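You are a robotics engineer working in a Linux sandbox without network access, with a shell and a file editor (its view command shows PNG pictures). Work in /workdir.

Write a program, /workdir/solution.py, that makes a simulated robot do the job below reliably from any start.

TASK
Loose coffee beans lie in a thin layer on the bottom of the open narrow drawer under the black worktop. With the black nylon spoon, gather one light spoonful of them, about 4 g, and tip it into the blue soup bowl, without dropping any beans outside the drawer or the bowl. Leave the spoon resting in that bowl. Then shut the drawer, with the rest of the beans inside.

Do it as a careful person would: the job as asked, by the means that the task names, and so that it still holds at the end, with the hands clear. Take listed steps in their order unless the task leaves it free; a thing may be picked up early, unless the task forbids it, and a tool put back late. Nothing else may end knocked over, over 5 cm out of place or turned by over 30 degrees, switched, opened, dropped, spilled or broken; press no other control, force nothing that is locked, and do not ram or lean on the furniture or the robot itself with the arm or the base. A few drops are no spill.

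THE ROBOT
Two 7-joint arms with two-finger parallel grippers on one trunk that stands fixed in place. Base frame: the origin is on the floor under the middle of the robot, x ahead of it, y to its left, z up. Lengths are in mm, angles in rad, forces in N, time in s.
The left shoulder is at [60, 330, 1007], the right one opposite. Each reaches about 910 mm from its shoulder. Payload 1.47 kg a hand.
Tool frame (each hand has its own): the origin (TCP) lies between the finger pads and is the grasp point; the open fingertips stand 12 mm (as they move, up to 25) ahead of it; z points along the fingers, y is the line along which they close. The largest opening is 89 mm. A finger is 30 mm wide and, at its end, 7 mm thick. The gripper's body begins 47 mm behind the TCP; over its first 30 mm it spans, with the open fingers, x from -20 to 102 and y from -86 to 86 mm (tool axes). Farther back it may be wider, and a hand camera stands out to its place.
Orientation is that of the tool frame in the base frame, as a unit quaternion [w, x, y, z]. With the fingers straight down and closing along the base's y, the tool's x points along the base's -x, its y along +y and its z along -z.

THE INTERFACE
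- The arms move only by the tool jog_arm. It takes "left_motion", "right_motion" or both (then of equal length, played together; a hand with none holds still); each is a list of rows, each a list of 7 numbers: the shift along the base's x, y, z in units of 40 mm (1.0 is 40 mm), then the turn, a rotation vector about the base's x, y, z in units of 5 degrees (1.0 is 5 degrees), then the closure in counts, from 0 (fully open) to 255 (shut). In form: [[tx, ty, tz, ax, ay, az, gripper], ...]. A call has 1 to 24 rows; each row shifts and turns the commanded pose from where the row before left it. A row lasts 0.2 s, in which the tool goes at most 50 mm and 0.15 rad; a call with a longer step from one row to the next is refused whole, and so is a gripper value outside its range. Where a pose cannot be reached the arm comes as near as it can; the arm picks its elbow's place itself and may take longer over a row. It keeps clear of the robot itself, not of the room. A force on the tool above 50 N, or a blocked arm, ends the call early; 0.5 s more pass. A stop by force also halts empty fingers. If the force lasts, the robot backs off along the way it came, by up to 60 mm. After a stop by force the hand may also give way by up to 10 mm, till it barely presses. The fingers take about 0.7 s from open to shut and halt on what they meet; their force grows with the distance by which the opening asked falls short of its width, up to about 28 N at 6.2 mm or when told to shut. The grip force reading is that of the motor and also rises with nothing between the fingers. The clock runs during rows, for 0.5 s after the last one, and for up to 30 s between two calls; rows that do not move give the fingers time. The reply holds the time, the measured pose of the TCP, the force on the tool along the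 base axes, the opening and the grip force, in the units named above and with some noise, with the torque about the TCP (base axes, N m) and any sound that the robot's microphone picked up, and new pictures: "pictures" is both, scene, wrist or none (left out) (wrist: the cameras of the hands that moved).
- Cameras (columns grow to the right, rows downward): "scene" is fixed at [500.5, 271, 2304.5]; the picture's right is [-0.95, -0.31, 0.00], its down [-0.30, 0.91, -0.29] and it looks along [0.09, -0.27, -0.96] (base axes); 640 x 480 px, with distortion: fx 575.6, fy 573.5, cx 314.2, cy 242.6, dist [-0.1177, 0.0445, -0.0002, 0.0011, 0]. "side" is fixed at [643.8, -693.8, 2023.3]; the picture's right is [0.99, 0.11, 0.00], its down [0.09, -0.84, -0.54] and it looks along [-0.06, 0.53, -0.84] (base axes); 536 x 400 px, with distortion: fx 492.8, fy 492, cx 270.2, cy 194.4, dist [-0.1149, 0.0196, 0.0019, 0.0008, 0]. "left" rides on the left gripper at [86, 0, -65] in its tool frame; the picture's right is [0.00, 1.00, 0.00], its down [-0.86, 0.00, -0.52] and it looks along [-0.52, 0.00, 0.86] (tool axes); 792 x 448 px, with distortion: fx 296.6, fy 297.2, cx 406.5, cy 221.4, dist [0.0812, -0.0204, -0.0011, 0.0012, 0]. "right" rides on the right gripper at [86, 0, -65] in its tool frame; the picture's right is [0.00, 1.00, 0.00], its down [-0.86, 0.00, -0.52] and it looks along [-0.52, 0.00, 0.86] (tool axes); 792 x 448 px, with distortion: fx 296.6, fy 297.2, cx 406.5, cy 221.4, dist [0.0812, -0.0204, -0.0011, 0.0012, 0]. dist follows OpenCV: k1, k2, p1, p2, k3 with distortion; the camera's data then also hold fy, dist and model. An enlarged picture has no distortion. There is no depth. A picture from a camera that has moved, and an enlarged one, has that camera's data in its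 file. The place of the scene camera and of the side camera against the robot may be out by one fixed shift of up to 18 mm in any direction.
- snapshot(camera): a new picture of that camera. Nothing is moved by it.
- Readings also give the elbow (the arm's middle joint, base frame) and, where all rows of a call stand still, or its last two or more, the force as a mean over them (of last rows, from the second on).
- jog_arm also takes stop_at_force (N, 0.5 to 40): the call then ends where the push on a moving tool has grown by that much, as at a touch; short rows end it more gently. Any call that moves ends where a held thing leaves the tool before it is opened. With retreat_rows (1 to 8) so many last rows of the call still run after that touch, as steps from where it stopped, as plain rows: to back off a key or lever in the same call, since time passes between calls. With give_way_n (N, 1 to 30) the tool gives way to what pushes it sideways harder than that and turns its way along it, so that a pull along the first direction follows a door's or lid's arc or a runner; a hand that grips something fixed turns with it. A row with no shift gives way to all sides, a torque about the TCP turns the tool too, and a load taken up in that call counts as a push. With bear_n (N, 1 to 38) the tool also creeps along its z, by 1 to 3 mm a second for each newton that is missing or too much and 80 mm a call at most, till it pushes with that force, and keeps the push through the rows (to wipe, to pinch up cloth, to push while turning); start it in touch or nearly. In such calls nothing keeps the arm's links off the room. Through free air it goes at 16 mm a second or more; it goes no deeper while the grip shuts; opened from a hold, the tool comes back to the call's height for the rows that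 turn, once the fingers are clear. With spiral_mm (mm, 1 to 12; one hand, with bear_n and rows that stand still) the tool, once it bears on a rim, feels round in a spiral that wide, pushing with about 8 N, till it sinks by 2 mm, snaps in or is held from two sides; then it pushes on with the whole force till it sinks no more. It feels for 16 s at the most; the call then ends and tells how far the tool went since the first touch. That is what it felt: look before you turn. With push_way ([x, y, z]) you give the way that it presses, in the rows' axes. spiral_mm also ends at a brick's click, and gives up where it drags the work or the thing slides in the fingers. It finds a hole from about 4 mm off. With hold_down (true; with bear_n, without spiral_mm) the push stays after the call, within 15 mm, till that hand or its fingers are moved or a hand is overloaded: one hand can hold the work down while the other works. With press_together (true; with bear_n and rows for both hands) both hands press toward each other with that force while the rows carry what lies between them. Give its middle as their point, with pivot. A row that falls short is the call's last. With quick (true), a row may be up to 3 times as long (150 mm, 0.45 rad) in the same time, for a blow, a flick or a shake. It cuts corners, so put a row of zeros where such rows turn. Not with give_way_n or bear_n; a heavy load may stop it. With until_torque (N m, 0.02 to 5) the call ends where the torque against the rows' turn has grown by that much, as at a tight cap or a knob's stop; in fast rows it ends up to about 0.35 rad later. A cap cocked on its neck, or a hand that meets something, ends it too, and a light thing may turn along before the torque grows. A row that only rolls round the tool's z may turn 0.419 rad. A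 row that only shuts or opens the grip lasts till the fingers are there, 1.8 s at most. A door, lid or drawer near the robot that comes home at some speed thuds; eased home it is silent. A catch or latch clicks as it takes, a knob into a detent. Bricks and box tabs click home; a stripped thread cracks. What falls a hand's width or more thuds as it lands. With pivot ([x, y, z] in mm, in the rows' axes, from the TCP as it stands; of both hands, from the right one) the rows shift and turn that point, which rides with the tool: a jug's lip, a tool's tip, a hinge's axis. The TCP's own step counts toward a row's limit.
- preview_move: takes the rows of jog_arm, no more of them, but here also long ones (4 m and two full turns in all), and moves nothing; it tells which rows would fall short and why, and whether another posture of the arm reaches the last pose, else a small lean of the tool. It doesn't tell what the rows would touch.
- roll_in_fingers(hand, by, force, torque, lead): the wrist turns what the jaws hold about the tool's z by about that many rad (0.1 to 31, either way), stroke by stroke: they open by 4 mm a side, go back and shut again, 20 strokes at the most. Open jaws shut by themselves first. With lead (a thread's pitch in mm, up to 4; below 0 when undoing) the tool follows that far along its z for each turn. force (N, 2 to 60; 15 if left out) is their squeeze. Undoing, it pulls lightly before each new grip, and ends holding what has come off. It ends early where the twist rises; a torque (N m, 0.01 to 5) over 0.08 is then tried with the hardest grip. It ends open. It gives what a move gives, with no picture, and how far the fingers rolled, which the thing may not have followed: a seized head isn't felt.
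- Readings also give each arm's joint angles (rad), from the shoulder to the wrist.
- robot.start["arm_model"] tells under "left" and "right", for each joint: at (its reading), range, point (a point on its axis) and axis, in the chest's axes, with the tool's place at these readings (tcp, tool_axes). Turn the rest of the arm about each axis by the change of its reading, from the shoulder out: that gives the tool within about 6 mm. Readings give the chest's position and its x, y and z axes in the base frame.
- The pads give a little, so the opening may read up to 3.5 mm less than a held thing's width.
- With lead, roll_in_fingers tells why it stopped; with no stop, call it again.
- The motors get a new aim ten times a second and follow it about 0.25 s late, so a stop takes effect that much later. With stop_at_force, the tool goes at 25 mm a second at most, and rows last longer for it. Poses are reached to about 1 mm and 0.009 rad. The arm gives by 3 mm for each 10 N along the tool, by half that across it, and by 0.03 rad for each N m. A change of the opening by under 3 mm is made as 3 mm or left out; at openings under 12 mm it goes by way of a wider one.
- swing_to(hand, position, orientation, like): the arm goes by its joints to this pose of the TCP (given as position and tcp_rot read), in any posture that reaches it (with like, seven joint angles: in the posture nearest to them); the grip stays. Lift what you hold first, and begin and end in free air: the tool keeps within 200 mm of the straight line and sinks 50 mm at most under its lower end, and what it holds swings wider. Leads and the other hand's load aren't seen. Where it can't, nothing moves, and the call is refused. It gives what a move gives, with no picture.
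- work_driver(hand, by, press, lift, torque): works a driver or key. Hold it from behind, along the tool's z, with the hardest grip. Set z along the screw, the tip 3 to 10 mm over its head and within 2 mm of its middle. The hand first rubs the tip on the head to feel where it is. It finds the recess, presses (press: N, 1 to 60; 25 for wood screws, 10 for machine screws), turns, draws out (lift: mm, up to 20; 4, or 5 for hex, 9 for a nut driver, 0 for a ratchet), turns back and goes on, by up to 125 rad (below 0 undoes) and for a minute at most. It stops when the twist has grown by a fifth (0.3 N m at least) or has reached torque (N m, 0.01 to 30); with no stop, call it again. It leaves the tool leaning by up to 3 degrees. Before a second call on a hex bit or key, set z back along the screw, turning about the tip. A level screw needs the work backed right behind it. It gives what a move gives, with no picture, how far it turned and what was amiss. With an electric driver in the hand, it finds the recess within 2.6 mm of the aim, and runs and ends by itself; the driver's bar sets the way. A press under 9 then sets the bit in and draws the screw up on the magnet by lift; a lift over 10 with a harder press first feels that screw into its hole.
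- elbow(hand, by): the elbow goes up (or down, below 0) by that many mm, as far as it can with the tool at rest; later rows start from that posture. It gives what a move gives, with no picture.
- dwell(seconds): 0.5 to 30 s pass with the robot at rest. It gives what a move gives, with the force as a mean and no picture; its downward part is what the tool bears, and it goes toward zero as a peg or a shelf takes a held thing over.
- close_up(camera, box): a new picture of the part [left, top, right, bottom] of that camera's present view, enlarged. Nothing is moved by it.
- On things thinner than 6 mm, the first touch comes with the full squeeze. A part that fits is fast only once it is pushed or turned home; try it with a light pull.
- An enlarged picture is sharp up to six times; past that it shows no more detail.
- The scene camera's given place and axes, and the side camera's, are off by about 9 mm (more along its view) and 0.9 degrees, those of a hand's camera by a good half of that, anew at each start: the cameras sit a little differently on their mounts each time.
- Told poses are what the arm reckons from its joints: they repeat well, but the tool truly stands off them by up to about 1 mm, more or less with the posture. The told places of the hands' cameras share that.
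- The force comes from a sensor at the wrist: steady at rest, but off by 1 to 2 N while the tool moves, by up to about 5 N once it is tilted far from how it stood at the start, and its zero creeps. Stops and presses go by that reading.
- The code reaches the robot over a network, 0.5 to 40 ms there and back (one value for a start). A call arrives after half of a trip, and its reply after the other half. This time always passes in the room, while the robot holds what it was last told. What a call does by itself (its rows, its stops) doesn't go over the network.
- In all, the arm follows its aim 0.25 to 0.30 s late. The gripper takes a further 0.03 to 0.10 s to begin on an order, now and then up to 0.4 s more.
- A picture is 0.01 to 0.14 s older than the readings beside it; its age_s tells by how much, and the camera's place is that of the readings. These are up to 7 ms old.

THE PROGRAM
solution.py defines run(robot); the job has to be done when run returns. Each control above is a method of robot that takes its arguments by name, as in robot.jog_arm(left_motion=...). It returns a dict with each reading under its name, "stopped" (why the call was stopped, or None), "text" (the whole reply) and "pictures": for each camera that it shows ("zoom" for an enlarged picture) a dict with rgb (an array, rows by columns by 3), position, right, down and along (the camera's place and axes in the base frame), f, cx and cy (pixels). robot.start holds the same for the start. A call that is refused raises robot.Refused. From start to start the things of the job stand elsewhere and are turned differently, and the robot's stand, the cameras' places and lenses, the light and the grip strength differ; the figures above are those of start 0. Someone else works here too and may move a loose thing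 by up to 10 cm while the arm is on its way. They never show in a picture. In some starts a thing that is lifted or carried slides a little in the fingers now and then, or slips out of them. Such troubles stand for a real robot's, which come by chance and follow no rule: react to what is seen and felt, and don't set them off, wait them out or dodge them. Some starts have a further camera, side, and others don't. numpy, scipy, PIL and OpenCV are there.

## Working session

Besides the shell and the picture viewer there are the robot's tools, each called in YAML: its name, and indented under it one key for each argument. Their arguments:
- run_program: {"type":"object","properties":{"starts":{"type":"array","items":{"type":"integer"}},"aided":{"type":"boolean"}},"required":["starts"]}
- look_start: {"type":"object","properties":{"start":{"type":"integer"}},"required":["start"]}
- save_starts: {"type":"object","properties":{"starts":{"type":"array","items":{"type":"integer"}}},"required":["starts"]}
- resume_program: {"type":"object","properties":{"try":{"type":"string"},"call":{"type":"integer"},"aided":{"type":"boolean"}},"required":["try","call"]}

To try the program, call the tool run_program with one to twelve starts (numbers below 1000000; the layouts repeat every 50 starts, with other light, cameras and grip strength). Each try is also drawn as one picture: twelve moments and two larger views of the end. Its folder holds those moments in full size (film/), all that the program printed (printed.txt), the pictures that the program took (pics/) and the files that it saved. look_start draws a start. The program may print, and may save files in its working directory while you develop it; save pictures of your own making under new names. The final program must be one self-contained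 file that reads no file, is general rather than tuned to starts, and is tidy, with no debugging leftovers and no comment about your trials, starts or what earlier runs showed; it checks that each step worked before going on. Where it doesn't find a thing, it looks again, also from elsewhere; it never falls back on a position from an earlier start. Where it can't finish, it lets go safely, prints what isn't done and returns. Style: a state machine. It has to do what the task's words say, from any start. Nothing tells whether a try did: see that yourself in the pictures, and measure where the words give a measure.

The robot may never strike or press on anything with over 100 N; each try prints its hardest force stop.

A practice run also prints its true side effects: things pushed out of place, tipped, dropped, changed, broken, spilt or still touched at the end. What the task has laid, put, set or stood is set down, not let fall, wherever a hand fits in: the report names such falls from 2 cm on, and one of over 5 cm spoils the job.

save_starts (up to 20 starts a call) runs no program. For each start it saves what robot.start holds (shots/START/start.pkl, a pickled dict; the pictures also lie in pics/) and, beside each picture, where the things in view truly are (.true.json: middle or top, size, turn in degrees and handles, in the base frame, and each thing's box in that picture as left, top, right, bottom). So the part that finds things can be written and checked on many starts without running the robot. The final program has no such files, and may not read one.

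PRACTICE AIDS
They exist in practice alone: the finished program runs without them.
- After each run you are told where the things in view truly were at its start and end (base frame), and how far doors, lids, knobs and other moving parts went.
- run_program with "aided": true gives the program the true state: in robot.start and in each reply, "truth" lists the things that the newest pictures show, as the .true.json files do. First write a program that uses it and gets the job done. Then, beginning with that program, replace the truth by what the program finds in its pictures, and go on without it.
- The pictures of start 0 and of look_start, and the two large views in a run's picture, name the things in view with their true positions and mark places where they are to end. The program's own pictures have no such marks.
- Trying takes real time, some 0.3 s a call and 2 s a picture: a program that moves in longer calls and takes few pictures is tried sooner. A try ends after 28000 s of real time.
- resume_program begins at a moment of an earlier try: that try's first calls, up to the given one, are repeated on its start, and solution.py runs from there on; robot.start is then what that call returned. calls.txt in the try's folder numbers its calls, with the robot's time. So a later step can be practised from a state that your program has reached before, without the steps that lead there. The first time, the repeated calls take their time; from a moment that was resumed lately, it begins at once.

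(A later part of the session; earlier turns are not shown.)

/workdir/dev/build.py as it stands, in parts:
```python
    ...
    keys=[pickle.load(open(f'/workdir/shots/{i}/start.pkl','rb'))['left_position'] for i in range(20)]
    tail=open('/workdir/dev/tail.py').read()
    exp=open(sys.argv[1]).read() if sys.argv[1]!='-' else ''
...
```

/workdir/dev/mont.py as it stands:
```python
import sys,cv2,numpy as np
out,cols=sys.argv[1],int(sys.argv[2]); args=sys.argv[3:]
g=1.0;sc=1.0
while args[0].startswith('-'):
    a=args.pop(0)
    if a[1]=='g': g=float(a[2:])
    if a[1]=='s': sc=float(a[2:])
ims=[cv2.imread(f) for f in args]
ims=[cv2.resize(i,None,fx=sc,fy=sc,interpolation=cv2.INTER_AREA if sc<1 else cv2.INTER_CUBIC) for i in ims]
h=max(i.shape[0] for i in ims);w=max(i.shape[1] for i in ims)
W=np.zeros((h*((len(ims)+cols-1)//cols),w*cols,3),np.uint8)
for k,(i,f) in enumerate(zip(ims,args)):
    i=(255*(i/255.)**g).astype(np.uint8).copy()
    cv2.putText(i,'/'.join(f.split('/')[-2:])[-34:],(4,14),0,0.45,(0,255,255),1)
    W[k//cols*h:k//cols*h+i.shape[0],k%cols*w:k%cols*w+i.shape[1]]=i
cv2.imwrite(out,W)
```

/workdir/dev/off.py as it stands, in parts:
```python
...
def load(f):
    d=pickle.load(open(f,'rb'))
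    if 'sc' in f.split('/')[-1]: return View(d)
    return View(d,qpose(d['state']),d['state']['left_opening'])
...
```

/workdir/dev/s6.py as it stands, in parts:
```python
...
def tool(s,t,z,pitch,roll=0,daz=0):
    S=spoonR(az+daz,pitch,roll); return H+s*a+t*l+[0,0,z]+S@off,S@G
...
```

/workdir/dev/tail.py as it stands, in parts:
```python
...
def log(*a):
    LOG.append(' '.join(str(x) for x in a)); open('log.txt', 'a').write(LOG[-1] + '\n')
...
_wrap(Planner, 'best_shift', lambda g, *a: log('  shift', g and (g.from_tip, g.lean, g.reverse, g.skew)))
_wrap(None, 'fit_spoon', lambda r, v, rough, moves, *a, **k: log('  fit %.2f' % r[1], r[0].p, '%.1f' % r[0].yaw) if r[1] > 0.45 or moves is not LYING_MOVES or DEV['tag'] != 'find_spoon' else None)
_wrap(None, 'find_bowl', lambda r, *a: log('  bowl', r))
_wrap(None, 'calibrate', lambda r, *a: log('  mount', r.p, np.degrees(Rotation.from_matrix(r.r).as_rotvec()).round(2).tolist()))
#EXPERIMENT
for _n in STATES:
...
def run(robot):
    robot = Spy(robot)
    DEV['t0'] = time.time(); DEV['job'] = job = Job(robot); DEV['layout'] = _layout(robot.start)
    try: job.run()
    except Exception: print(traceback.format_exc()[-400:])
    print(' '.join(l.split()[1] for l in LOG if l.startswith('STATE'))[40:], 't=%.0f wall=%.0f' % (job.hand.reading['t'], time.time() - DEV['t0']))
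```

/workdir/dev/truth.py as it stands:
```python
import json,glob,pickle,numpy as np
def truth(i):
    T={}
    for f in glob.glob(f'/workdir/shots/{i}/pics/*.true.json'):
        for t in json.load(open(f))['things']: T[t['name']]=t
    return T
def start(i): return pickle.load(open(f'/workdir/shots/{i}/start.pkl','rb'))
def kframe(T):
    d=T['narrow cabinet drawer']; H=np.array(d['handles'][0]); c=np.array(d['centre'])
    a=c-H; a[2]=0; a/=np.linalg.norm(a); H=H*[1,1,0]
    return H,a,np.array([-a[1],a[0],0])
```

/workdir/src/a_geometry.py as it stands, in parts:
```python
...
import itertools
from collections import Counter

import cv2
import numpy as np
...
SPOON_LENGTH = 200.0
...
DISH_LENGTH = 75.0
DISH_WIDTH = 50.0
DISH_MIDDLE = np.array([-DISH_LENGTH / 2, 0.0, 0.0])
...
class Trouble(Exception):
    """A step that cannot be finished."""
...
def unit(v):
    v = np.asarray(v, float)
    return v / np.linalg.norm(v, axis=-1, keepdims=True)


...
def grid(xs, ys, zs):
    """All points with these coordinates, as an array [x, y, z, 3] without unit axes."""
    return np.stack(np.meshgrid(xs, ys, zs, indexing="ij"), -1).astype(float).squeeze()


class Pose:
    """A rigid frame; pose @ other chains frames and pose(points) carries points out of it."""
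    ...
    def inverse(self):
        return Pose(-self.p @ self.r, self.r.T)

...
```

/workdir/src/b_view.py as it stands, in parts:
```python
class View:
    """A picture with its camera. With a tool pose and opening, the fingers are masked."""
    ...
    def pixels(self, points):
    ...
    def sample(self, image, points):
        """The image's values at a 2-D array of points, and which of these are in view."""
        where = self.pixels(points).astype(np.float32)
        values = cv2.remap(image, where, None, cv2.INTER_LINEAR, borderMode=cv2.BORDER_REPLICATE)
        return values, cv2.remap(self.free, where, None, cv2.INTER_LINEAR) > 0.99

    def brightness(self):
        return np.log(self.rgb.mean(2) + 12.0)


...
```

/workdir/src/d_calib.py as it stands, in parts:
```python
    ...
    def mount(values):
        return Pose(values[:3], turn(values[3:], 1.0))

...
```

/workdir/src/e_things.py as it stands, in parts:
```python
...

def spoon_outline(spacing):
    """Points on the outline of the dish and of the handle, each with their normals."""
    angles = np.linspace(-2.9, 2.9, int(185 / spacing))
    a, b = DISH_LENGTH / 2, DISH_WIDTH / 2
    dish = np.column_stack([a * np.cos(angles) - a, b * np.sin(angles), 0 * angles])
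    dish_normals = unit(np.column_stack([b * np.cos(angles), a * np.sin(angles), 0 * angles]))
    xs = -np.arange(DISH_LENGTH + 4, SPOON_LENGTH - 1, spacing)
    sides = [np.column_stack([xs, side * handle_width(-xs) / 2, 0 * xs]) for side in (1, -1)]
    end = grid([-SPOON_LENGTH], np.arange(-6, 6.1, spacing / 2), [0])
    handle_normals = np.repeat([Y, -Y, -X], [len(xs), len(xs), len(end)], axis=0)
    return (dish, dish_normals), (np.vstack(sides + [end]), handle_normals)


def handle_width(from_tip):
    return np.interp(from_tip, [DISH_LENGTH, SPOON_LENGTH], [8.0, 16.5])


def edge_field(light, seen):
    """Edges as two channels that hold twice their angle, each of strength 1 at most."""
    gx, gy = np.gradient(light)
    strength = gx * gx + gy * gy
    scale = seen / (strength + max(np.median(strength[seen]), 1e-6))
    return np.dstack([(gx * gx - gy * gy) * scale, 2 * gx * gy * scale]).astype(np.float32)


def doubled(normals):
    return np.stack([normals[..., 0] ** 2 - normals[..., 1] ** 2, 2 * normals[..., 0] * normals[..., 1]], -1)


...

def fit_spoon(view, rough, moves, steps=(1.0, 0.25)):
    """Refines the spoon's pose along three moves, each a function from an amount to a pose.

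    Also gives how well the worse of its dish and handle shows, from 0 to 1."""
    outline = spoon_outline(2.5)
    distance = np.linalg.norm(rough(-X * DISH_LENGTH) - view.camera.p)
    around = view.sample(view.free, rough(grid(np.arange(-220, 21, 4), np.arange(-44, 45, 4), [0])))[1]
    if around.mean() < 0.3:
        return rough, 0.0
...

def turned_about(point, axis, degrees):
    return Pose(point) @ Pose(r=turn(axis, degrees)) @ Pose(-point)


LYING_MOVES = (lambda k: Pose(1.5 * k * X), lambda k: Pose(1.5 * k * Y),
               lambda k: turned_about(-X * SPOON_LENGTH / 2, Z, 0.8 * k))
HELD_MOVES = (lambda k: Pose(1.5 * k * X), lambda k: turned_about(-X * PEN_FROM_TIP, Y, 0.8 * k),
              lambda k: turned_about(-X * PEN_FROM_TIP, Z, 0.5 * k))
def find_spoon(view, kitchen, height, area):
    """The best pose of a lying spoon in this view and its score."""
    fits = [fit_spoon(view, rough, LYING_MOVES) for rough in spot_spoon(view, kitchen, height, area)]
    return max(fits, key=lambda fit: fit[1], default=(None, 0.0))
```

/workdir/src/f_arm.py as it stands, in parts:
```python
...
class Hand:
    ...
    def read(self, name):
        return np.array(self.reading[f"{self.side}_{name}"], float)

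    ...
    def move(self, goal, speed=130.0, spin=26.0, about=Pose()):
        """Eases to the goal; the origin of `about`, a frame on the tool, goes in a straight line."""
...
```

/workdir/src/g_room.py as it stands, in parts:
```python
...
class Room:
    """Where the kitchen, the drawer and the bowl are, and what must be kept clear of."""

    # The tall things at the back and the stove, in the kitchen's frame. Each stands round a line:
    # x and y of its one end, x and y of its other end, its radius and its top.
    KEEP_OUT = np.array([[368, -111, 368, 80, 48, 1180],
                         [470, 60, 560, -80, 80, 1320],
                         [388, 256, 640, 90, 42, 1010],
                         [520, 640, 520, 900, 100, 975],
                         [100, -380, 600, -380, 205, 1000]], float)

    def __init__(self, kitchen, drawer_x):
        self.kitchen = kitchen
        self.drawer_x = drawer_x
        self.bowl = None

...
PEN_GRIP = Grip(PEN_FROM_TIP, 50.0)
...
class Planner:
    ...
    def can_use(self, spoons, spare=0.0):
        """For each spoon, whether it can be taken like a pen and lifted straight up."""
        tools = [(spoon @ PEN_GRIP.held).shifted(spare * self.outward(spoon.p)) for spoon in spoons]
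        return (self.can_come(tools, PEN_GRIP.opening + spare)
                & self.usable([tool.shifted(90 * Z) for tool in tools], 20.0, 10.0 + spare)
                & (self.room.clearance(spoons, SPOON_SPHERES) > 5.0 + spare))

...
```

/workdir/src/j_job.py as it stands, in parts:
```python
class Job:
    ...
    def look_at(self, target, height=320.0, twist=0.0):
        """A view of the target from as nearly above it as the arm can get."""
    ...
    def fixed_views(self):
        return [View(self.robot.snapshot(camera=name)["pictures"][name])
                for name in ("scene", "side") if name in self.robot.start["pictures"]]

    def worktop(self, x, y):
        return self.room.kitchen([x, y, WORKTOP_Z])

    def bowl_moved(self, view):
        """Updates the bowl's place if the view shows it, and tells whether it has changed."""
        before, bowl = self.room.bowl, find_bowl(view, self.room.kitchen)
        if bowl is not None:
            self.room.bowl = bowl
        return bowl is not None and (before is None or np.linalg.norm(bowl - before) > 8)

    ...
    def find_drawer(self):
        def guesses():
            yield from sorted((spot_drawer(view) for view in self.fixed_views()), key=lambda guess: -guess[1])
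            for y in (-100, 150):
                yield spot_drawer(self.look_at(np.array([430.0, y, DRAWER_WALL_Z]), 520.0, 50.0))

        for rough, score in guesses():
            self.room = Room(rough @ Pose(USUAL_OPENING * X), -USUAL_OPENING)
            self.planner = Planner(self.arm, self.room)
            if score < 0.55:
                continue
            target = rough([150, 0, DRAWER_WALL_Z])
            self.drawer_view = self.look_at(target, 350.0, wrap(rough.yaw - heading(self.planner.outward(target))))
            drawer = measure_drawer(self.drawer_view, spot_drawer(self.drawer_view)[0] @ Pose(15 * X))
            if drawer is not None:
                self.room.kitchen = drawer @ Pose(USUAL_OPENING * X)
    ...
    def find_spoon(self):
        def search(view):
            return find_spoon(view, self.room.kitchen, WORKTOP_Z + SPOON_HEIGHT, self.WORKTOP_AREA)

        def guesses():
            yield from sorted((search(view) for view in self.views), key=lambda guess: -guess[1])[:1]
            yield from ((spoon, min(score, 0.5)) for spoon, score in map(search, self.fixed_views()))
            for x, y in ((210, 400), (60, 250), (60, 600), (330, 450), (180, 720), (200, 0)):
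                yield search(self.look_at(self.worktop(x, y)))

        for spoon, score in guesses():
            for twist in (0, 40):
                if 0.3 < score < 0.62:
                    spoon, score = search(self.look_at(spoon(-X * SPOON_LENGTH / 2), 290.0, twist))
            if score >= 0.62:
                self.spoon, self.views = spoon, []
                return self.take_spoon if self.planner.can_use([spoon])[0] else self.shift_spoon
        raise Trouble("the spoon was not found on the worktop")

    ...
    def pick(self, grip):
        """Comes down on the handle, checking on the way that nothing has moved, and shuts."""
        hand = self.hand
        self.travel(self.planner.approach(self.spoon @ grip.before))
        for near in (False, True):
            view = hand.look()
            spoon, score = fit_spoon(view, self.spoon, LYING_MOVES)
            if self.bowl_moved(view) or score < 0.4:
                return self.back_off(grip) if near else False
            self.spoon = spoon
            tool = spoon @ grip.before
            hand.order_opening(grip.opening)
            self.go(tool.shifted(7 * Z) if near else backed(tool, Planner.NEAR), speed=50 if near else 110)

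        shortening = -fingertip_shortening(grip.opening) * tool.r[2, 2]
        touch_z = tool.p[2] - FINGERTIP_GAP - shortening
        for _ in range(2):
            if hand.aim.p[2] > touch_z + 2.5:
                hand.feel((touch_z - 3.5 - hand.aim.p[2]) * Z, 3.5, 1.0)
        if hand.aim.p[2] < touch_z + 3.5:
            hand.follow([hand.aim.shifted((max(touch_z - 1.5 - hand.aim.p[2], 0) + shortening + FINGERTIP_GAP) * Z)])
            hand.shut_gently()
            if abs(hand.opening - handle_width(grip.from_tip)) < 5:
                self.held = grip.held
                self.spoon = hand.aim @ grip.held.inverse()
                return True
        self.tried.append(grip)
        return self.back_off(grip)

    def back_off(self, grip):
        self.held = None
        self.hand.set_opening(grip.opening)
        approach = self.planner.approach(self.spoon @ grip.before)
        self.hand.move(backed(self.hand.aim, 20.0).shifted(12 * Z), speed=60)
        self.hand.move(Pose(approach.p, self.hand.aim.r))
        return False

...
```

```bash
cd /workdir && cat src/c_drawer.py src/d_calib.py; cat dev/off.py; cat runs/015_start6/log.txt; ls runs/015_start6 runs | head -100
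```

```text
def spot_drawer(view):
    """A rough frame at the drawer's inner front: a dark strip with wood on three sides."""
    cell = 8.0
    points = grid(np.arange(-150, 1000, cell), np.arange(-700, 700, cell), [DRAWER_WALL_Z - 15])
    rgb, seen = view.sample(cv2.GaussianBlur(view.rgb, (0, 0), 1.2), points)
    red, green, blue = np.moveaxis(rgb + 4, 2, 0)
    dark = np.clip((60 - green) / 25, 0, 1)
    wood = np.clip((red / blue - 1.35) / 0.4, 0, 1) * (1 - dark)
    features = (np.dstack([dark, wood]) * seen[..., None]).astype(np.float32)
    cells = grid(np.arange(-45, 46) * cell, np.arange(-45, 46) * cell, [0])

    def template(yaw):
        along, across = np.moveaxis(cells @ turn(Z, yaw), 2, 0)[:2]
        across = np.abs(across)
        inside = (along > 25) & (along < 330) & (across < 72)
        walls = (along > 0) & (along < 310) & (across > 92) & (across < 120)
        front = (along > -36) & (along < -4) & (across < 110)
        rim = 0.4 * walls / walls.sum() + 0.2 * front / front.sum()
        return np.dstack([0.4 * inside / inside.sum() - 0.5 * rim, rim - 0.4 * inside / inside.sum()])

    score, yaws = best_match(features, template, np.arange(-90, 91, 3))
    at = peak(score)
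    return Pose.at(points[at] * [1, 1, 0], yaws[at]), float(score[at])


def measure_drawer(view, rough):
    """The exact frame at the drawer's inner front, or None."""
    light = view.brightness()
    frame = rough
    for reach in (40.0, 14.0):
        xs = np.arange(30.0, 320.0, 8.0)
        sides = []
        for side in (1, -1):
            line = frame(grid(xs, [side * DRAWER_HALF_WIDTH], [BEANS_Z]))
            sides.append(robust_line(xs, side * find_edges(view, light, line, side * frame.r[:, 1], reach, 0.04)))
        ys = np.arange(-80.0, 81.0, 5.0)
        line = frame(grid([0], ys, [BEANS_Z]))
        front = robust_line(ys, -find_edges(view, light, line, -frame.r[:, 0], reach, 0.03))
        (left, left_slope, left_count), (right, right_slope, right_count) = sides
        if min(left_count, right_count, front[2]) < 10 or abs(left - right) > 30:
            return None
        frame = frame @ Pose.at([front[0], (left + right) / 2, 0], np.degrees((left_slope + right_slope) / 2))
    return frame


def measure_worktop(views, drawer):
    """The kitchen's frame, from the worktop's edge in views from above it, or None."""
    ys = np.arange(160.0, 760.0, 10.0)
    found = []
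    for view in views:
        line = drawer(grid([USUAL_OPENING], ys, [WORKTOP_Z]))
        offsets = -find_edges(view, view.brightness(), line, -drawer.r[:, 0], 40.0, 0.08)
        value, slope, count = robust_line(ys, offsets)
        if count >= 8 and abs(slope) < 0.03:
            found.append(value + slope * ys[np.abs(offsets - value - slope * ys) < 2].mean())
    return drawer @ Pose(X * (USUAL_OPENING + np.median(found))) if found else None


def worktop_matches(first, second, kitchen):
    """Pairs of rays, in each camera's own axes, that meet the same speckles of the worktop."""
    cell, half, reach = 1.25, 20, 13
    points = kitchen(grid(np.arange(10, 480, cell), np.arange(-140, 800, cell), [WORKTOP_Z]))
    images, usable = [], True
    for view in (first, second):
        light = view.brightness()
        image, seen = view.sample(light, points)
        images.append(image - cv2.GaussianBlur(image, (0, 0), 5))
        usable &= seen & (image < np.median(image[seen]) + 0.7 if seen.any() else False)
    usable = cv2.blur(usable.astype(np.float32), (2 * half + 1,) * 2) > 0.98
    wide = half + reach
    pairs = []
    for i, j in itertools.product(*(range(wide, size - wide, 24) for size in usable.shape)):
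        if not usable[i, j]:
            continue
        score = cv2.matchTemplate(images[1][i - wide:i + wide + 1, j - wide:j + wide + 1],
                                  images[0][i - half:i + half + 1, j - half:j + half + 1], cv2.TM_CCOEFF_NORMED)
        a, b = peak(score)
        if score[a, b] > 0.55 and 0 < a < 2 * reach and 0 < b < 2 * reach:
            shift = [a - reach + summit(score[a - 1:a + 2, b]), b - reach + summit(score[a, b - 1:b + 2]), 0]
            pairs.append([first.camera.inverse()(points[i, j]),
                          second.camera.inverse()(points[i, j] + cell * kitchen.r @ shift)])
    return np.reshape(pairs, (-1, 2, 3))


def summit(three):
    low, middle, high = three
    return 0.5 * (high - low) / max(2 * middle - low - high, 1e-9)


def calibrate(views, kitchen):
    """How the hand's camera truly sits on its mount, so that these views of the worktop agree."""
    matches = [(a, b, worktop_matches(a, b, kitchen)) for a, b in itertools.combinations(views, 2)]

    def mount(values):
        return Pose(values[:3], turn(values[3:], 1.0))

    def on_worktop(camera, rays):
        rays = rays @ camera.r.T
        return camera.p[:2] + rays[:, :2] * (WORKTOP_Z - camera.p[2]) / rays[:, 2:]

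    def misfit(values):
        gaps = [on_worktop(a.camera @ mount(values), rays[:, 0]) - on_worktop(b.camera @ mount(values), rays[:, 1])
                for a, b, rays in matches]
        return np.concatenate([0.3 * np.vstack(gaps).ravel(), values[:3] / 8, values[3:] / 0.8])

    r=least_squares(misfit, np.zeros(6), loss="soft_l1", f_scale=0.3)

    return mount(r.x)


import glob,pickle,time,sys,json
exec(''.join(open(f).read() for f in sorted(glob.glob('/workdir/src/[a-y]_*.py'))))
exec(open('/workdir/dev/truth.py').read())
np.set_printoptions(precision=2, suppress=True, linewidth=160)
def qpose(st,h='left'):
    q=st[h+'_tcp_rot']; return Pose(st[h+'_position'],Rotation.from_quat([q[1],q[2],q[3],q[0]]).as_matrix())
def load(f):
    d=pickle.load(open(f,'rb'))
    if 'sc' in f.split('/')[-1]: return View(d)
    return View(d,qpose(d['state']),d['state']['left_opening'])
def kitchen_true(i):
    H,a,l=kframe(truth(i)); return Pose.at(H+424*a,heading(a))
S12=[0,1,2,5,8,9,11,12,13,15,16,19]
STATE park t=0 wall=0
STATE find_drawer t=0 wall=9
  pic 01_find_drawer ([781.0, 243.0, 919.0], 48.0, 0, [915.0, 923.0])
STATE survey t=10 wall=33
  pic 02_survey ([781.0, 243.0, 919.0], 48.0, 0, [915.0, 923.0])
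  pic 03_survey ([781.0, 243.0, 919.0], 48.0, 0, [915.0, 923.0])
  pic 04_survey ([781.0, 243.0, 919.0], 48.0, 0, [915.0, 923.0])
  mount [ 3.3  0.3 -2.5] [0.17, 0.62, -0.21]
STATE find_bowl t=24 wall=77
  bowl [ 754.4 -122.7  971. ]
STATE find_spoon t=24 wall=77
  fit 0.79 [845.6 317.  923. ] 47.8
  fit 0.66 [845.7 317.2 923. ] 47.6
STATE take_spoon t=24 wall=88
  pic 05_take_spoon ([781.0, 243.0, 919.0], 48.0, 0, [915.0, 923.0])
  fit 0.76 [845.8 317.3 923. ] 48.0
  bowl None
  pic 06_take_spoon ([781.0, 243.0, 919.0], 48.0, 0, [915.0, 923.0])
  fit 0.86 [846.4 317.3 923. ] 48.2
  bowl None
  follow: stopped in row 11 (left hand): the force on the tool changed by as much as was asked; the commanded pose now lies on the row's line, as far along as the tool got [] err [ 0.3 -0.2  4.7] F [0.5 0.3 1. ] open 38.4
  shut 12.9 [ 0.7  0.1 -0.1] corner z 916.8
  pic 07_take_spoon ([780.0, 243.0, 929.0], 48.0, 0, [925.0, 933.0])
  fit 0.37 [848.7 318.6 928. ] 47.6
  fit 0.32 [857.  327.5 916.9] 47.4
  in hand: slide 14.7 tip z -16.9 y -2.1 open 12.9
STATE go_to_drawer t=53 wall=177
STATE scoop t=68 wall=227
  pic 08_scoop ([379.0, -98.0, 817.0], 5.0, 21, [777.0, 856.0])
  fit 0.10 [481.6 -86.9 765.2] 5.7
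  fit 0.05 [473.6 -88.7 781. ] 5.1
  in hand: slide 14.7 tip z -16.9 y -2.1 open 12.9
  pic 09_scoop ([476.0, -90.0, 802.0], 5.0, 7, [785.0, 818.0])
  fit 0.05 [584.4 -79.4 809.5] 5.2
  fit 0.06 [575.5 -80.7 816. ] 4.9
  in hand: slide 14.7 tip z -16.9 y -2.1 open 12.9
  pic 10_scoop ([466.0, -91.0, 898.0], 5.0, 7, [881.0, 914.0])
  fit 0.23 [572.5 -80.4 890.4] 5.1
  fit 0.18 [565.2 -82.1 912.3] 4.7
  in hand: slide 14.7 tip z -16.9 y -2.1 open 12.9
  pic 11_scoop ([477.0, -90.0, 1038.0], 5.0, 7, [1022.0, 1054.0])
  fit 0.10 [ 584.1  -79.8 1045.8] 5.0
  fit 0.11 [ 575.1  -80.6 1052.3] 5.0
  in hand: slide 14.7 tip z -16.9 y -2.1 open 12.9
STATE go_to_bowl t=87 wall=302
  pic 12_go_to_bowl ([457.0, -92.0, 1007.0], 5.0, 7, [991.0, 1023.0])
  bowl None
  pic 13_go_to_bowl ([662.0, -63.0, 997.0], -32.0, 7, [980.0, 1013.0])
  bowl [ 755.2 -123.1  971. ]
STATE tip t=98 wall=345
  pic 14_tip ([662.0, -63.0, 997.0], -32.0, 7, [980.0, 1013.0])
  fit 0.16 [ 752.1 -120.5 1005.5] -32.6
  fit 0.18 [ 746.2 -116.6 1010.6] -32.6
  in hand: slide 14.7 tip z -16.9 y -2.1 open 12.9
  pic 15_tip ([667.0, -63.0, 995.0], -63.0, 64, [950.0, 1040.0])
  fit 0.16 [ 748.2 -127.2  972. ] -35.9
  fit 0.25 [ 739.8 -127.6  975.6] -38.0
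  in hand: slide 14.7 tip z -16.9 y -2.1 open 12.9
STATE lay_spoon t=109 wall=389
  pic 16_lay_spoon ([666.0, -66.0, 993.0], -32.0, 9, [973.0, 1013.0])
  fit 0.15 [ 753.2 -122.1  974.2] -32.9
  fit 0.13 [ 749.3 -119.5  980.5] -32.9
  in hand: slide 14.7 tip z -16.9 y -2.1 open 12.9
  preview short
  preview short
  preview short
  pic 17_lay_spoon ([718.0, -97.0, 962.0], -33.0, 26, [914.0, 1011.0])
  fit 0.00 [ 799.3 -149.7  916.4] -32.2
STATE shut_drawer t=117 wall=419
  follow: None ['heard: thud'] err [ 2.1  1.3 -0.5] F [0.3 0.1 0.2] open 0.0
  follow: stopped in row 15 (left hand): the force on the tool changed by as much as was asked; the commanded pose now lies on the row's line, as far along as the tool got [] err [-8.8  0.8 -0.7] F [-0.1  0.1 -0.2] open 0.0
  follow: stopped in row 6 (left hand): the force on the tool changed by as much as was asked; the commanded pose now lies on the row's line, as far along as the tool got [] err [-21.9  -1.7   0.1] F [-0.3  0.3 -0.4] open 0.0
runs:
002_start0
003_start6
004_start6
005_start6
006_start6
007_start6
008_start6
009_start6
010_start6
011_start6
012_start0
012_start1
012_start11
012_start12
012_start13
012_start15
012_start16
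012_start19
012_start2
012_start5
012_start8
012_start9
014_start12
015_start12
015_start6

runs/015_start6:
01_find_drawer.pkl
01_find_drawer.png
02_survey.pkl
02_survey.png
03_survey.pkl
03_survey.png
04_survey.pkl
04_survey.png
05_take_spoon.pkl
05_take_spoon.png
06_take_spoon.pkl
06_take_spoon.png
07_take_spoon.pkl
07_take_spoon.png
08_scoop.pkl
08_scoop.png
09_scoop.pkl
09_scoop.png
10_scoop.pkl
10_scoop.png
11_scoop.pkl
11_scoop.png
12_go_to_bowl.pkl
12_go_to_bowl.png
13_go_to_bowl.pkl
13_go_to_bowl.png
14_tip.pkl
14_tip.png
15_tip.pkl
15_tip.png
16_lay_spoon.pkl
16_lay_spoon.png
17_lay_spoon.pkl
17_lay_spoon.png
calls.txt
film
film.png
log.txt
pics
printed.txt
solution.py
```

```bash
cd /workdir && R=runs/015_start6 && python3 dev/mont.py /tmp/m.png 3 -g0.7 -s0.6 $R/07*.png $R/08*.png $R/09*.png $R/10*.png $R/11*.png $R/14*.png $R/15*.png $R/16*.png $R/17*.png; cat $R/printed.txt | tail -20; cut -c1-170 $R/calls.txt | tail -32
```

```text
laid 0.002477956475250423
push None [0.3 0.1 0.2]
home True 1.2862879091090893 [-0.1  0.1 -0.2]
home True 1.2946801586775527 [-0.3  0.3 -0.4]
poon take_spoon go_to_drawer scoop go_to_bowl tip lay_spoon shut_drawer t=153 wall=526
44 89.2 s jog_arm
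45 89.2 s snapshot
46 93.3 s jog_arm
47 97.5 s jog_arm
48 97.5 s snapshot
49 97.5 s close_up
50 101.0 s jog_arm
51 101.0 s preview_move
52 104.7 s jog_arm
53 104.7 s close_up
54 108.6 s jog_arm
55 108.6 s close_up
56 108.9 s preview_move
57 109.0 s preview_move
58 109.0 s preview_move
59 109.0 s preview_move
60 110.9 s jog_arm
61 112.8 s jog_arm
62 114.1 s jog_arm
63 115.9 s jog_arm
64 117.4 s jog_arm
65 117.4 s snapshot
66 120.2 s swing_to
67 122.1 s swing_to
68 125.0 s jog_arm
69 130.4 s jog_arm
70 135.7 s jog_arm
71 141.0 s jog_arm
72 146.4 s jog_arm
73 149.9 s jog_arm
74 151.7 s jog_arm
75 153.4 s jog_arm
```

View /tmp/m.png

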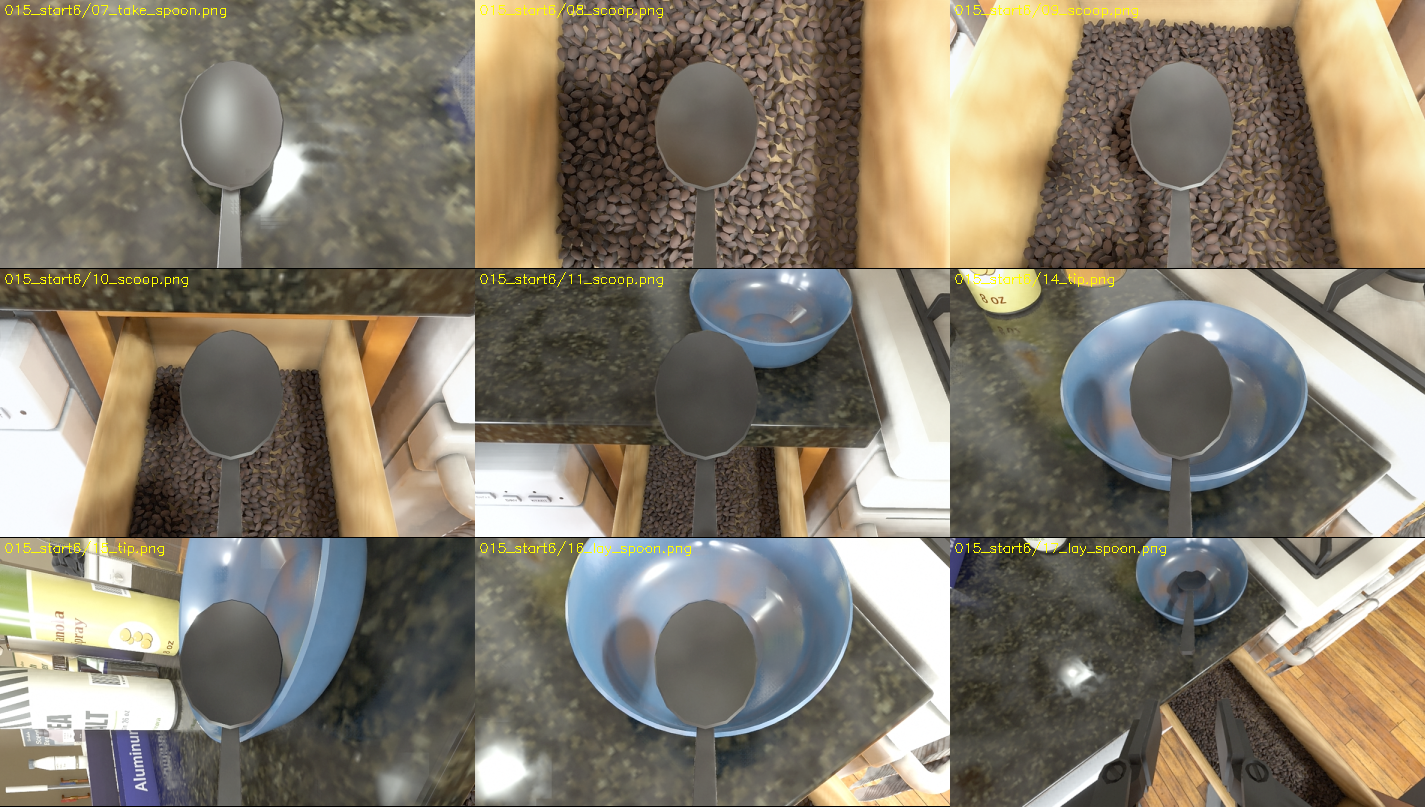

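```bash
cd /workdir && cat >> dev/off.py <<'E'
def loadv(f):
    f=f.rsplit('.',1)[0]; d=pickle.load(open(f+'.pkl','rb'))
    P=lambda x: None if x is None else Pose(*x)
    cam=P(d['camera'])
    v=View(dict(rgb=cv2.imread(f+'.png')[...,::-1],position=cam.p,right=cam.r[:,0],down=cam.r[:,1],along=cam.r[:,2],f=d['focal'][0],fy=d['focal'][1],cx=d['middle'][0],cy=d['middle'][1],dist=d['dist']),P(d['tool']),d['opening'])
    for k in('held','spoon','kitchen','tool'): d[k]=P(d[k])
    return v,d
def draw(v,poses,gamma=0.7,scale=1):
    im=(255*(v.rgb[...,::-1]/255)**gamma).astype(np.uint8).copy()
    im=cv2.resize(im,None,fx=scale,fy=scale,interpolation=cv2.INTER_CUBIC)
    for pose,col in zip(poses,[(0,255,0),(0,0,255),(255,255,0)]):
        if pose is None: continue
        for part,_ in spoon_outline(4):
            for x,y in v.pixels(pose(part)): cv2.circle(im,(int((x+.5)*scale),int((y+.5)*scale)),1,col,-1)
    return im
E
cat > /tmp/a.py <<'E'
exec(open('dev/off.py').read())
ims=[]
for f in ['07_take_spoon','14_tip']:
    v,d=loadv(f'runs/015_start6/{f}.png')
    c=v.tool.inverse()@v.camera; print(c.p,c.r.T,v.focal,v.middle,v.rgb.shape)
    ims.append(draw(v,[v.tool@PEN_GRIP.held.inverse()],scale=2)[:,400:1200])
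v,d=loadv(f'runs/015_start6/06_take_spoon.png');c=v.tool.inverse()@v.camera; print(c.p,c.r.T,v.focal,v.middle)
cv2.imwrite('/tmp/m.png',np.hstack(ims))
E
python3 /tmp/a.py
```

```text
[ 87.52   2.74 -66.2 ] [[ 0.01  1.   -0.01]
 [-0.86  0.   -0.52]
 [-0.52  0.01  0.86]] [547.4 547.4] [397.4 392.5] (447, 792, 3)
[ 87.85   2.48 -65.98] [[ 0.01  1.   -0.01]
 [-0.86  0.   -0.52]
 [-0.52  0.01  0.86]] [547.4 547.4] [397.4 392.5] (447, 792, 3)
[ 87.84   2.85 -66.27] [[ 0.01  1.   -0.01]
 [-0.86  0.   -0.52]
 [-0.52  0.01  0.86]] [296.6 297.2] [406.5 221.4]
```

View /tmp/m.png

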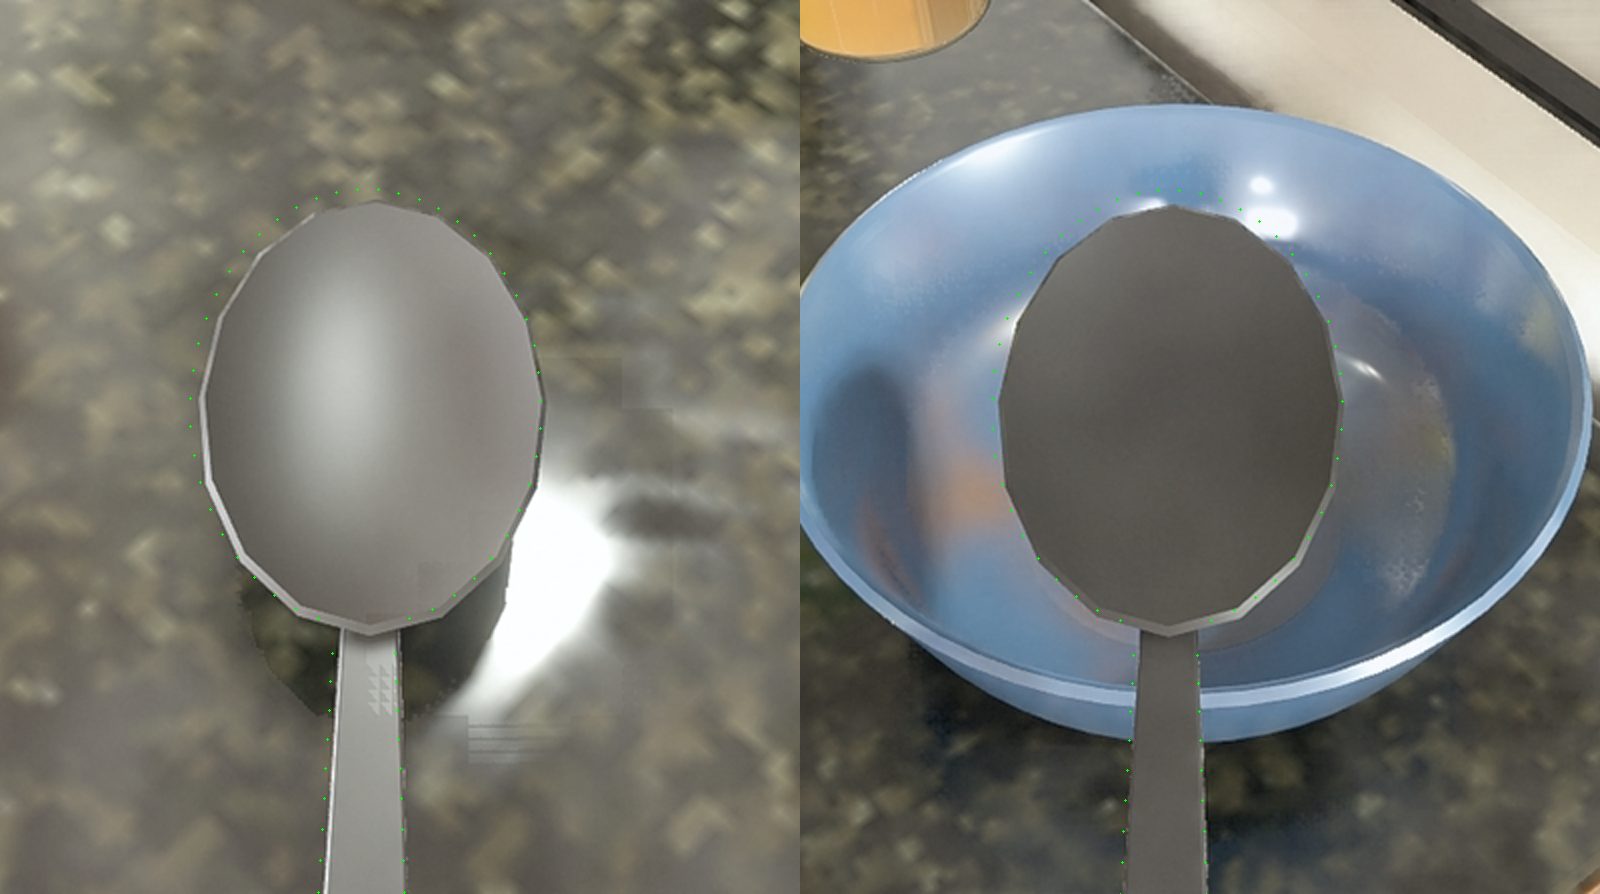

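```bash
cd /workdir && cat > /tmp/p.py <<'E'
import re
def sub(f,a,b,n=1):
    s=open(f).read(); assert a in s,(f,a); open(f,'w').write(s.replace(a,b) if n==0 else s.replace(a,b,n))
E
cp /tmp/p.py dev/ed.py
cat > /tmp/a.py <<'E'
exec(open('dev/ed.py').read())
f='src/e_things.py'
s=open(f).read()
i=s.index('def spoon_outline'); j=s.index('def handle_width')
s=s[:i]+'''def spoon_outline(spacing):
    """Points on the outline of the dish, which has sixteen sides, and of the handle, with their normals."""
    angles = np.linspace(-np.pi, np.pi, 17)
    corners = DISH_MIDDLE + np.column_stack([DISH_LENGTH * np.cos(angles), DISH_WIDTH * np.sin(angles), 0 * angles]) / 2
    shares, which = np.modf(np.linspace(0.1, 15.9, int(190 / spacing)))
    sides = np.diff(corners, axis=0)[which.astype(int)]
    dish = corners[which.astype(int)] + shares[:, None] * sides
    xs = -np.arange(DISH_LENGTH + 4, SPOON_LENGTH - 1, spacing)
    flanks = [np.column_stack([xs, side * handle_width(-xs) / 2, 0 * xs]) for side in (1, -1)]
    end = grid([-SPOON_LENGTH], np.arange(-6, 6.1, spacing / 2), [0])
    handle_normals = np.repeat([Y, -Y, -X], [len(xs), len(xs), len(end)], axis=0)
    return (dish, unit(np.cross(sides, Z))), (np.vstack(flanks + [end]), handle_normals)


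'''+s[j:]
i=s.index('def fit_spoon'); j=s.index('def turned_about')
s=s[:i]+'''class Fit(NamedTuple):
    """A pose of the spoon and how well the picture's edges agree with it, from 0 to 1."""

    pose: Pose
    whole: float = 0.0      # for the worse of its dish and handle
    visible: float = 0.0    # for the part that is in view


def fit_spoon(view, rough, moves, steps=(1.0, 0.25)):
    """Refines the spoon's pose along three moves, each a function from an amount to a pose."""
    outline = spoon_outline(2.5)
    sizes = np.array([[len(part)] for part, _ in outline])
    distance = np.linalg.norm(rough(-X * DISH_LENGTH) - view.camera.p)
    around = view.sample(view.free, rough(grid(np.arange(-220, 21, 4), np.arange(-44, 45, 4), [0])))[1]
    if around.mean() < 0.25:
        return Fit(rough)
    near = np.zeros(view.free.shape, np.uint8)
    corners = view.pixels(rough(grid([-250, 50], [-70, 70], [0]).reshape(-1, 3)))
    cv2.fillConvexPoly(near, cv2.convexHull(corners.astype(np.int32)), 1)
    best = Fit(rough)
    for step in steps:
        blur = max(0.8, max(0.5, 0.7 * step) * view.focal[0] / distance)
        light = cv2.GaussianBlur(view.brightness(), (0, 0), blur)
        edges = np.dstack([edge_field(light, view.free * near > 0), view.free])
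        options = [[move(step * k) for k in range(-5, 6)] for move in moves]
        trials = [best.pose @ a @ b @ c for a, b, c in itertools.product(*options)]
        places = np.array([trial.p for trial in trials])[:, None]
        spins = np.array([trial.r.T for trial in trials])
        agreement, seen = np.zeros((2, 2, len(trials)))
        for k, (part, normals) in enumerate(outline):
            where = view.pixels(part @ spins + places)
            along = unit(view.pixels((part + np.cross(Z, normals)) @ spins + places) - where + 1e-9)
            values = cv2.remap(edges, where.astype(np.float32), None, cv2.INTER_LINEAR)
            agreement[k], seen[k] = (values[..., :2] * doubled(along * [1, -1])).sum((1, 2)), values[..., 2].sum(1)
        whole = (agreement / np.maximum(seen, 0.7 * sizes)).min(0)
        visible = agreement.sum(0) / np.maximum(seen.sum(0), 0.35 * sizes.sum())
        choice = visible.argmax()
        best = Fit(trials[choice], whole[choice], visible[choice])
    return best


'''+s[j:]
s=s.replace("return max(fits, key=lambda fit: fit[1], default=(None, 0.0))","return max(fits, key=lambda fit: fit.whole, default=Fit(kitchen))").replace('"""The best pose of a lying spoon in this view and its score."""','"""The best fit of a lying spoon in this view."""')
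open(f,'w').write(s)
sub('src/a_geometry.py','from collections import Counter\n','from collections import Counter\nfrom typing import NamedTuple\n')
sub('src/g_room.py','[388, 256, 640, 90, 42, 1010]','[388, 256, 640, 90, 45, 1030]')
sub('src/d_calib.py','''    r=least_squares(misfit, np.zeros(6), loss="soft_l1", f_scale=0.3)

    return mount(r.x)''','''    return mount(least_squares(misfit, np.zeros(6), loss="soft_l1", f_scale=0.3).x)''')
f='src/j_job.py'
s=open(f).read()
i=s.index('        def guesses():\n            yield from sorted((search'); j=s.index('        raise Trouble("the spoon was not found on')
s=s[:i]+'''        def guesses():
            yield from sorted(map(search, self.views), key=lambda fit: -fit.whole)[:1]
            yield from (Fit(fit.pose, min(fit.whole, 0.5)) for fit in map(search, self.fixed_views()))
            for x, y in ((210, 400), (60, 250), (60, 600), (330, 450), (180, 720), (200, 0)):
                yield search(self.look_at(self.worktop(x, y)))

        for fit in guesses():
            for twist in (0, 40):
                if 0.3 < fit.whole < 0.6:
                    fit = search(self.look_at(fit.pose(-X * SPOON_LENGTH / 2), 290.0, twist))
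            if fit.whole >= 0.6:
                self.spoon, self.views = fit.pose, []
                return self.take_spoon if self.planner.can_use([fit.pose])[0] else self.shift_spoon
'''+s[j:]
open(f,'w').write(s)
sub(f,'''            spoon, score = fit_spoon(view, self.spoon, LYING_MOVES)
            if self.bowl_moved(view) or score < 0.4:
                return self.back_off(grip) if near else False
            self.spoon = spoon
            tool = spoon @ grip.before''','''            fit = fit_spoon(view, self.spoon, LYING_MOVES)
            if self.bowl_moved(view) or fit.visible < 0.42:
                self.tried.append(grip)
                return self.back_off(grip) if near else False
            self.spoon = fit.pose
            tool = fit.pose @ grip.before''')
sub('dev/tail.py',"log('  fit %.2f' % r[1], r[0].p","log('  fit %.2f %.2f' % tuple(r[1:]), r[0].p")
sub('dev/tail.py',"startswith('STATE'))[40:],","startswith('STATE'))[44:].replace('_spoon', '').replace('look_again find', 'L').replace('go_to_', '')[:200],")
sub('dev/tail.py',"#EXPERIMENT","Job.MOST_VISITS = 7\n#EXPERIMENT")
E
python3 /tmp/a.py
cat > /tmp/b.py <<'E'
exec(open('dev/off.py').read())
for f in sorted(glob.glob('runs/015_start6/*.pkl')):
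    v,d=loadv(f)
    if v.focal[0]<400: continue
    for steps in [(1,.25),(3,1,.25)]:
        t=time.time(); fit=fit_spoon(v,v.tool@PEN_GRIP.held.inverse(),HELD_MOVES,steps)
        e=PEN_GRIP.held@v.tool.inverse()@fit.pose
        print(f[-14:],steps,'%.2f %.2f'%fit[1:],e.p,'%.2fs'%(time.time()-t))
E
python3 /tmp/b.py
```

```text
take_spoon.pkl (1, 0.25) 0.34 0.88 [-0.39 -0.87 -1.87] 0.13s
take_spoon.pkl (3, 1, 0.25) 0.34 0.88 [-0.74 -0.74 -1.44] 0.20s
6/08_scoop.pkl (1, 0.25) 0.06 0.50 [ 1.07 -0.6  -3.84] 0.14s
6/08_scoop.pkl (3, 1, 0.25) 0.07 0.50 [ 0.7  -0.6  -3.71] 0.19s
6/09_scoop.pkl (1, 0.25) 0.14 0.59 [ 1.44 -0.6  -3.85] 0.13s
6/09_scoop.pkl (3, 1, 0.25) 0.12 0.57 [-0.77 -0.91 -2.17] 0.20s
6/10_scoop.pkl (1, 0.25) 0.23 0.68 [-1.5  -0.9  -0.48] 0.13s
6/10_scoop.pkl (3, 1, 0.25) 0.23 0.68 [-1.5  -0.9  -0.71] 0.19s
6/11_scoop.pkl (1, 0.25) 0.22 0.70 [-1.14 -1.21 -1.93] 0.13s
6/11_scoop.pkl (3, 1, 0.25) 0.22 0.70 [-1.14 -1.21 -1.93] 0.20s
rt6/14_tip.pkl (1, 0.25) 0.29 0.91 [-0.41 -0.9  -2.84] 0.13s
rt6/14_tip.pkl (3, 1, 0.25) 0.30 0.92 [-0.76 -0.91 -2.4 ] 0.18s
rt6/15_tip.pkl (1, 0.25) 0.27 0.87 [-0.02 -1.51 -1.93] 0.13s
rt6/15_tip.pkl (3, 1, 0.25) 0.27 0.87 [-0.02 -1.53 -1.88] 0.21s
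_lay_spoon.pkl (1, 0.25) 0.22 0.84 [ 1.07 -0.6  -3.84] 0.13s
_lay_spoon.pkl (3, 1, 0.25) 0.20 0.84 [ 0.72 -0.6  -2.74] 0.19s
```

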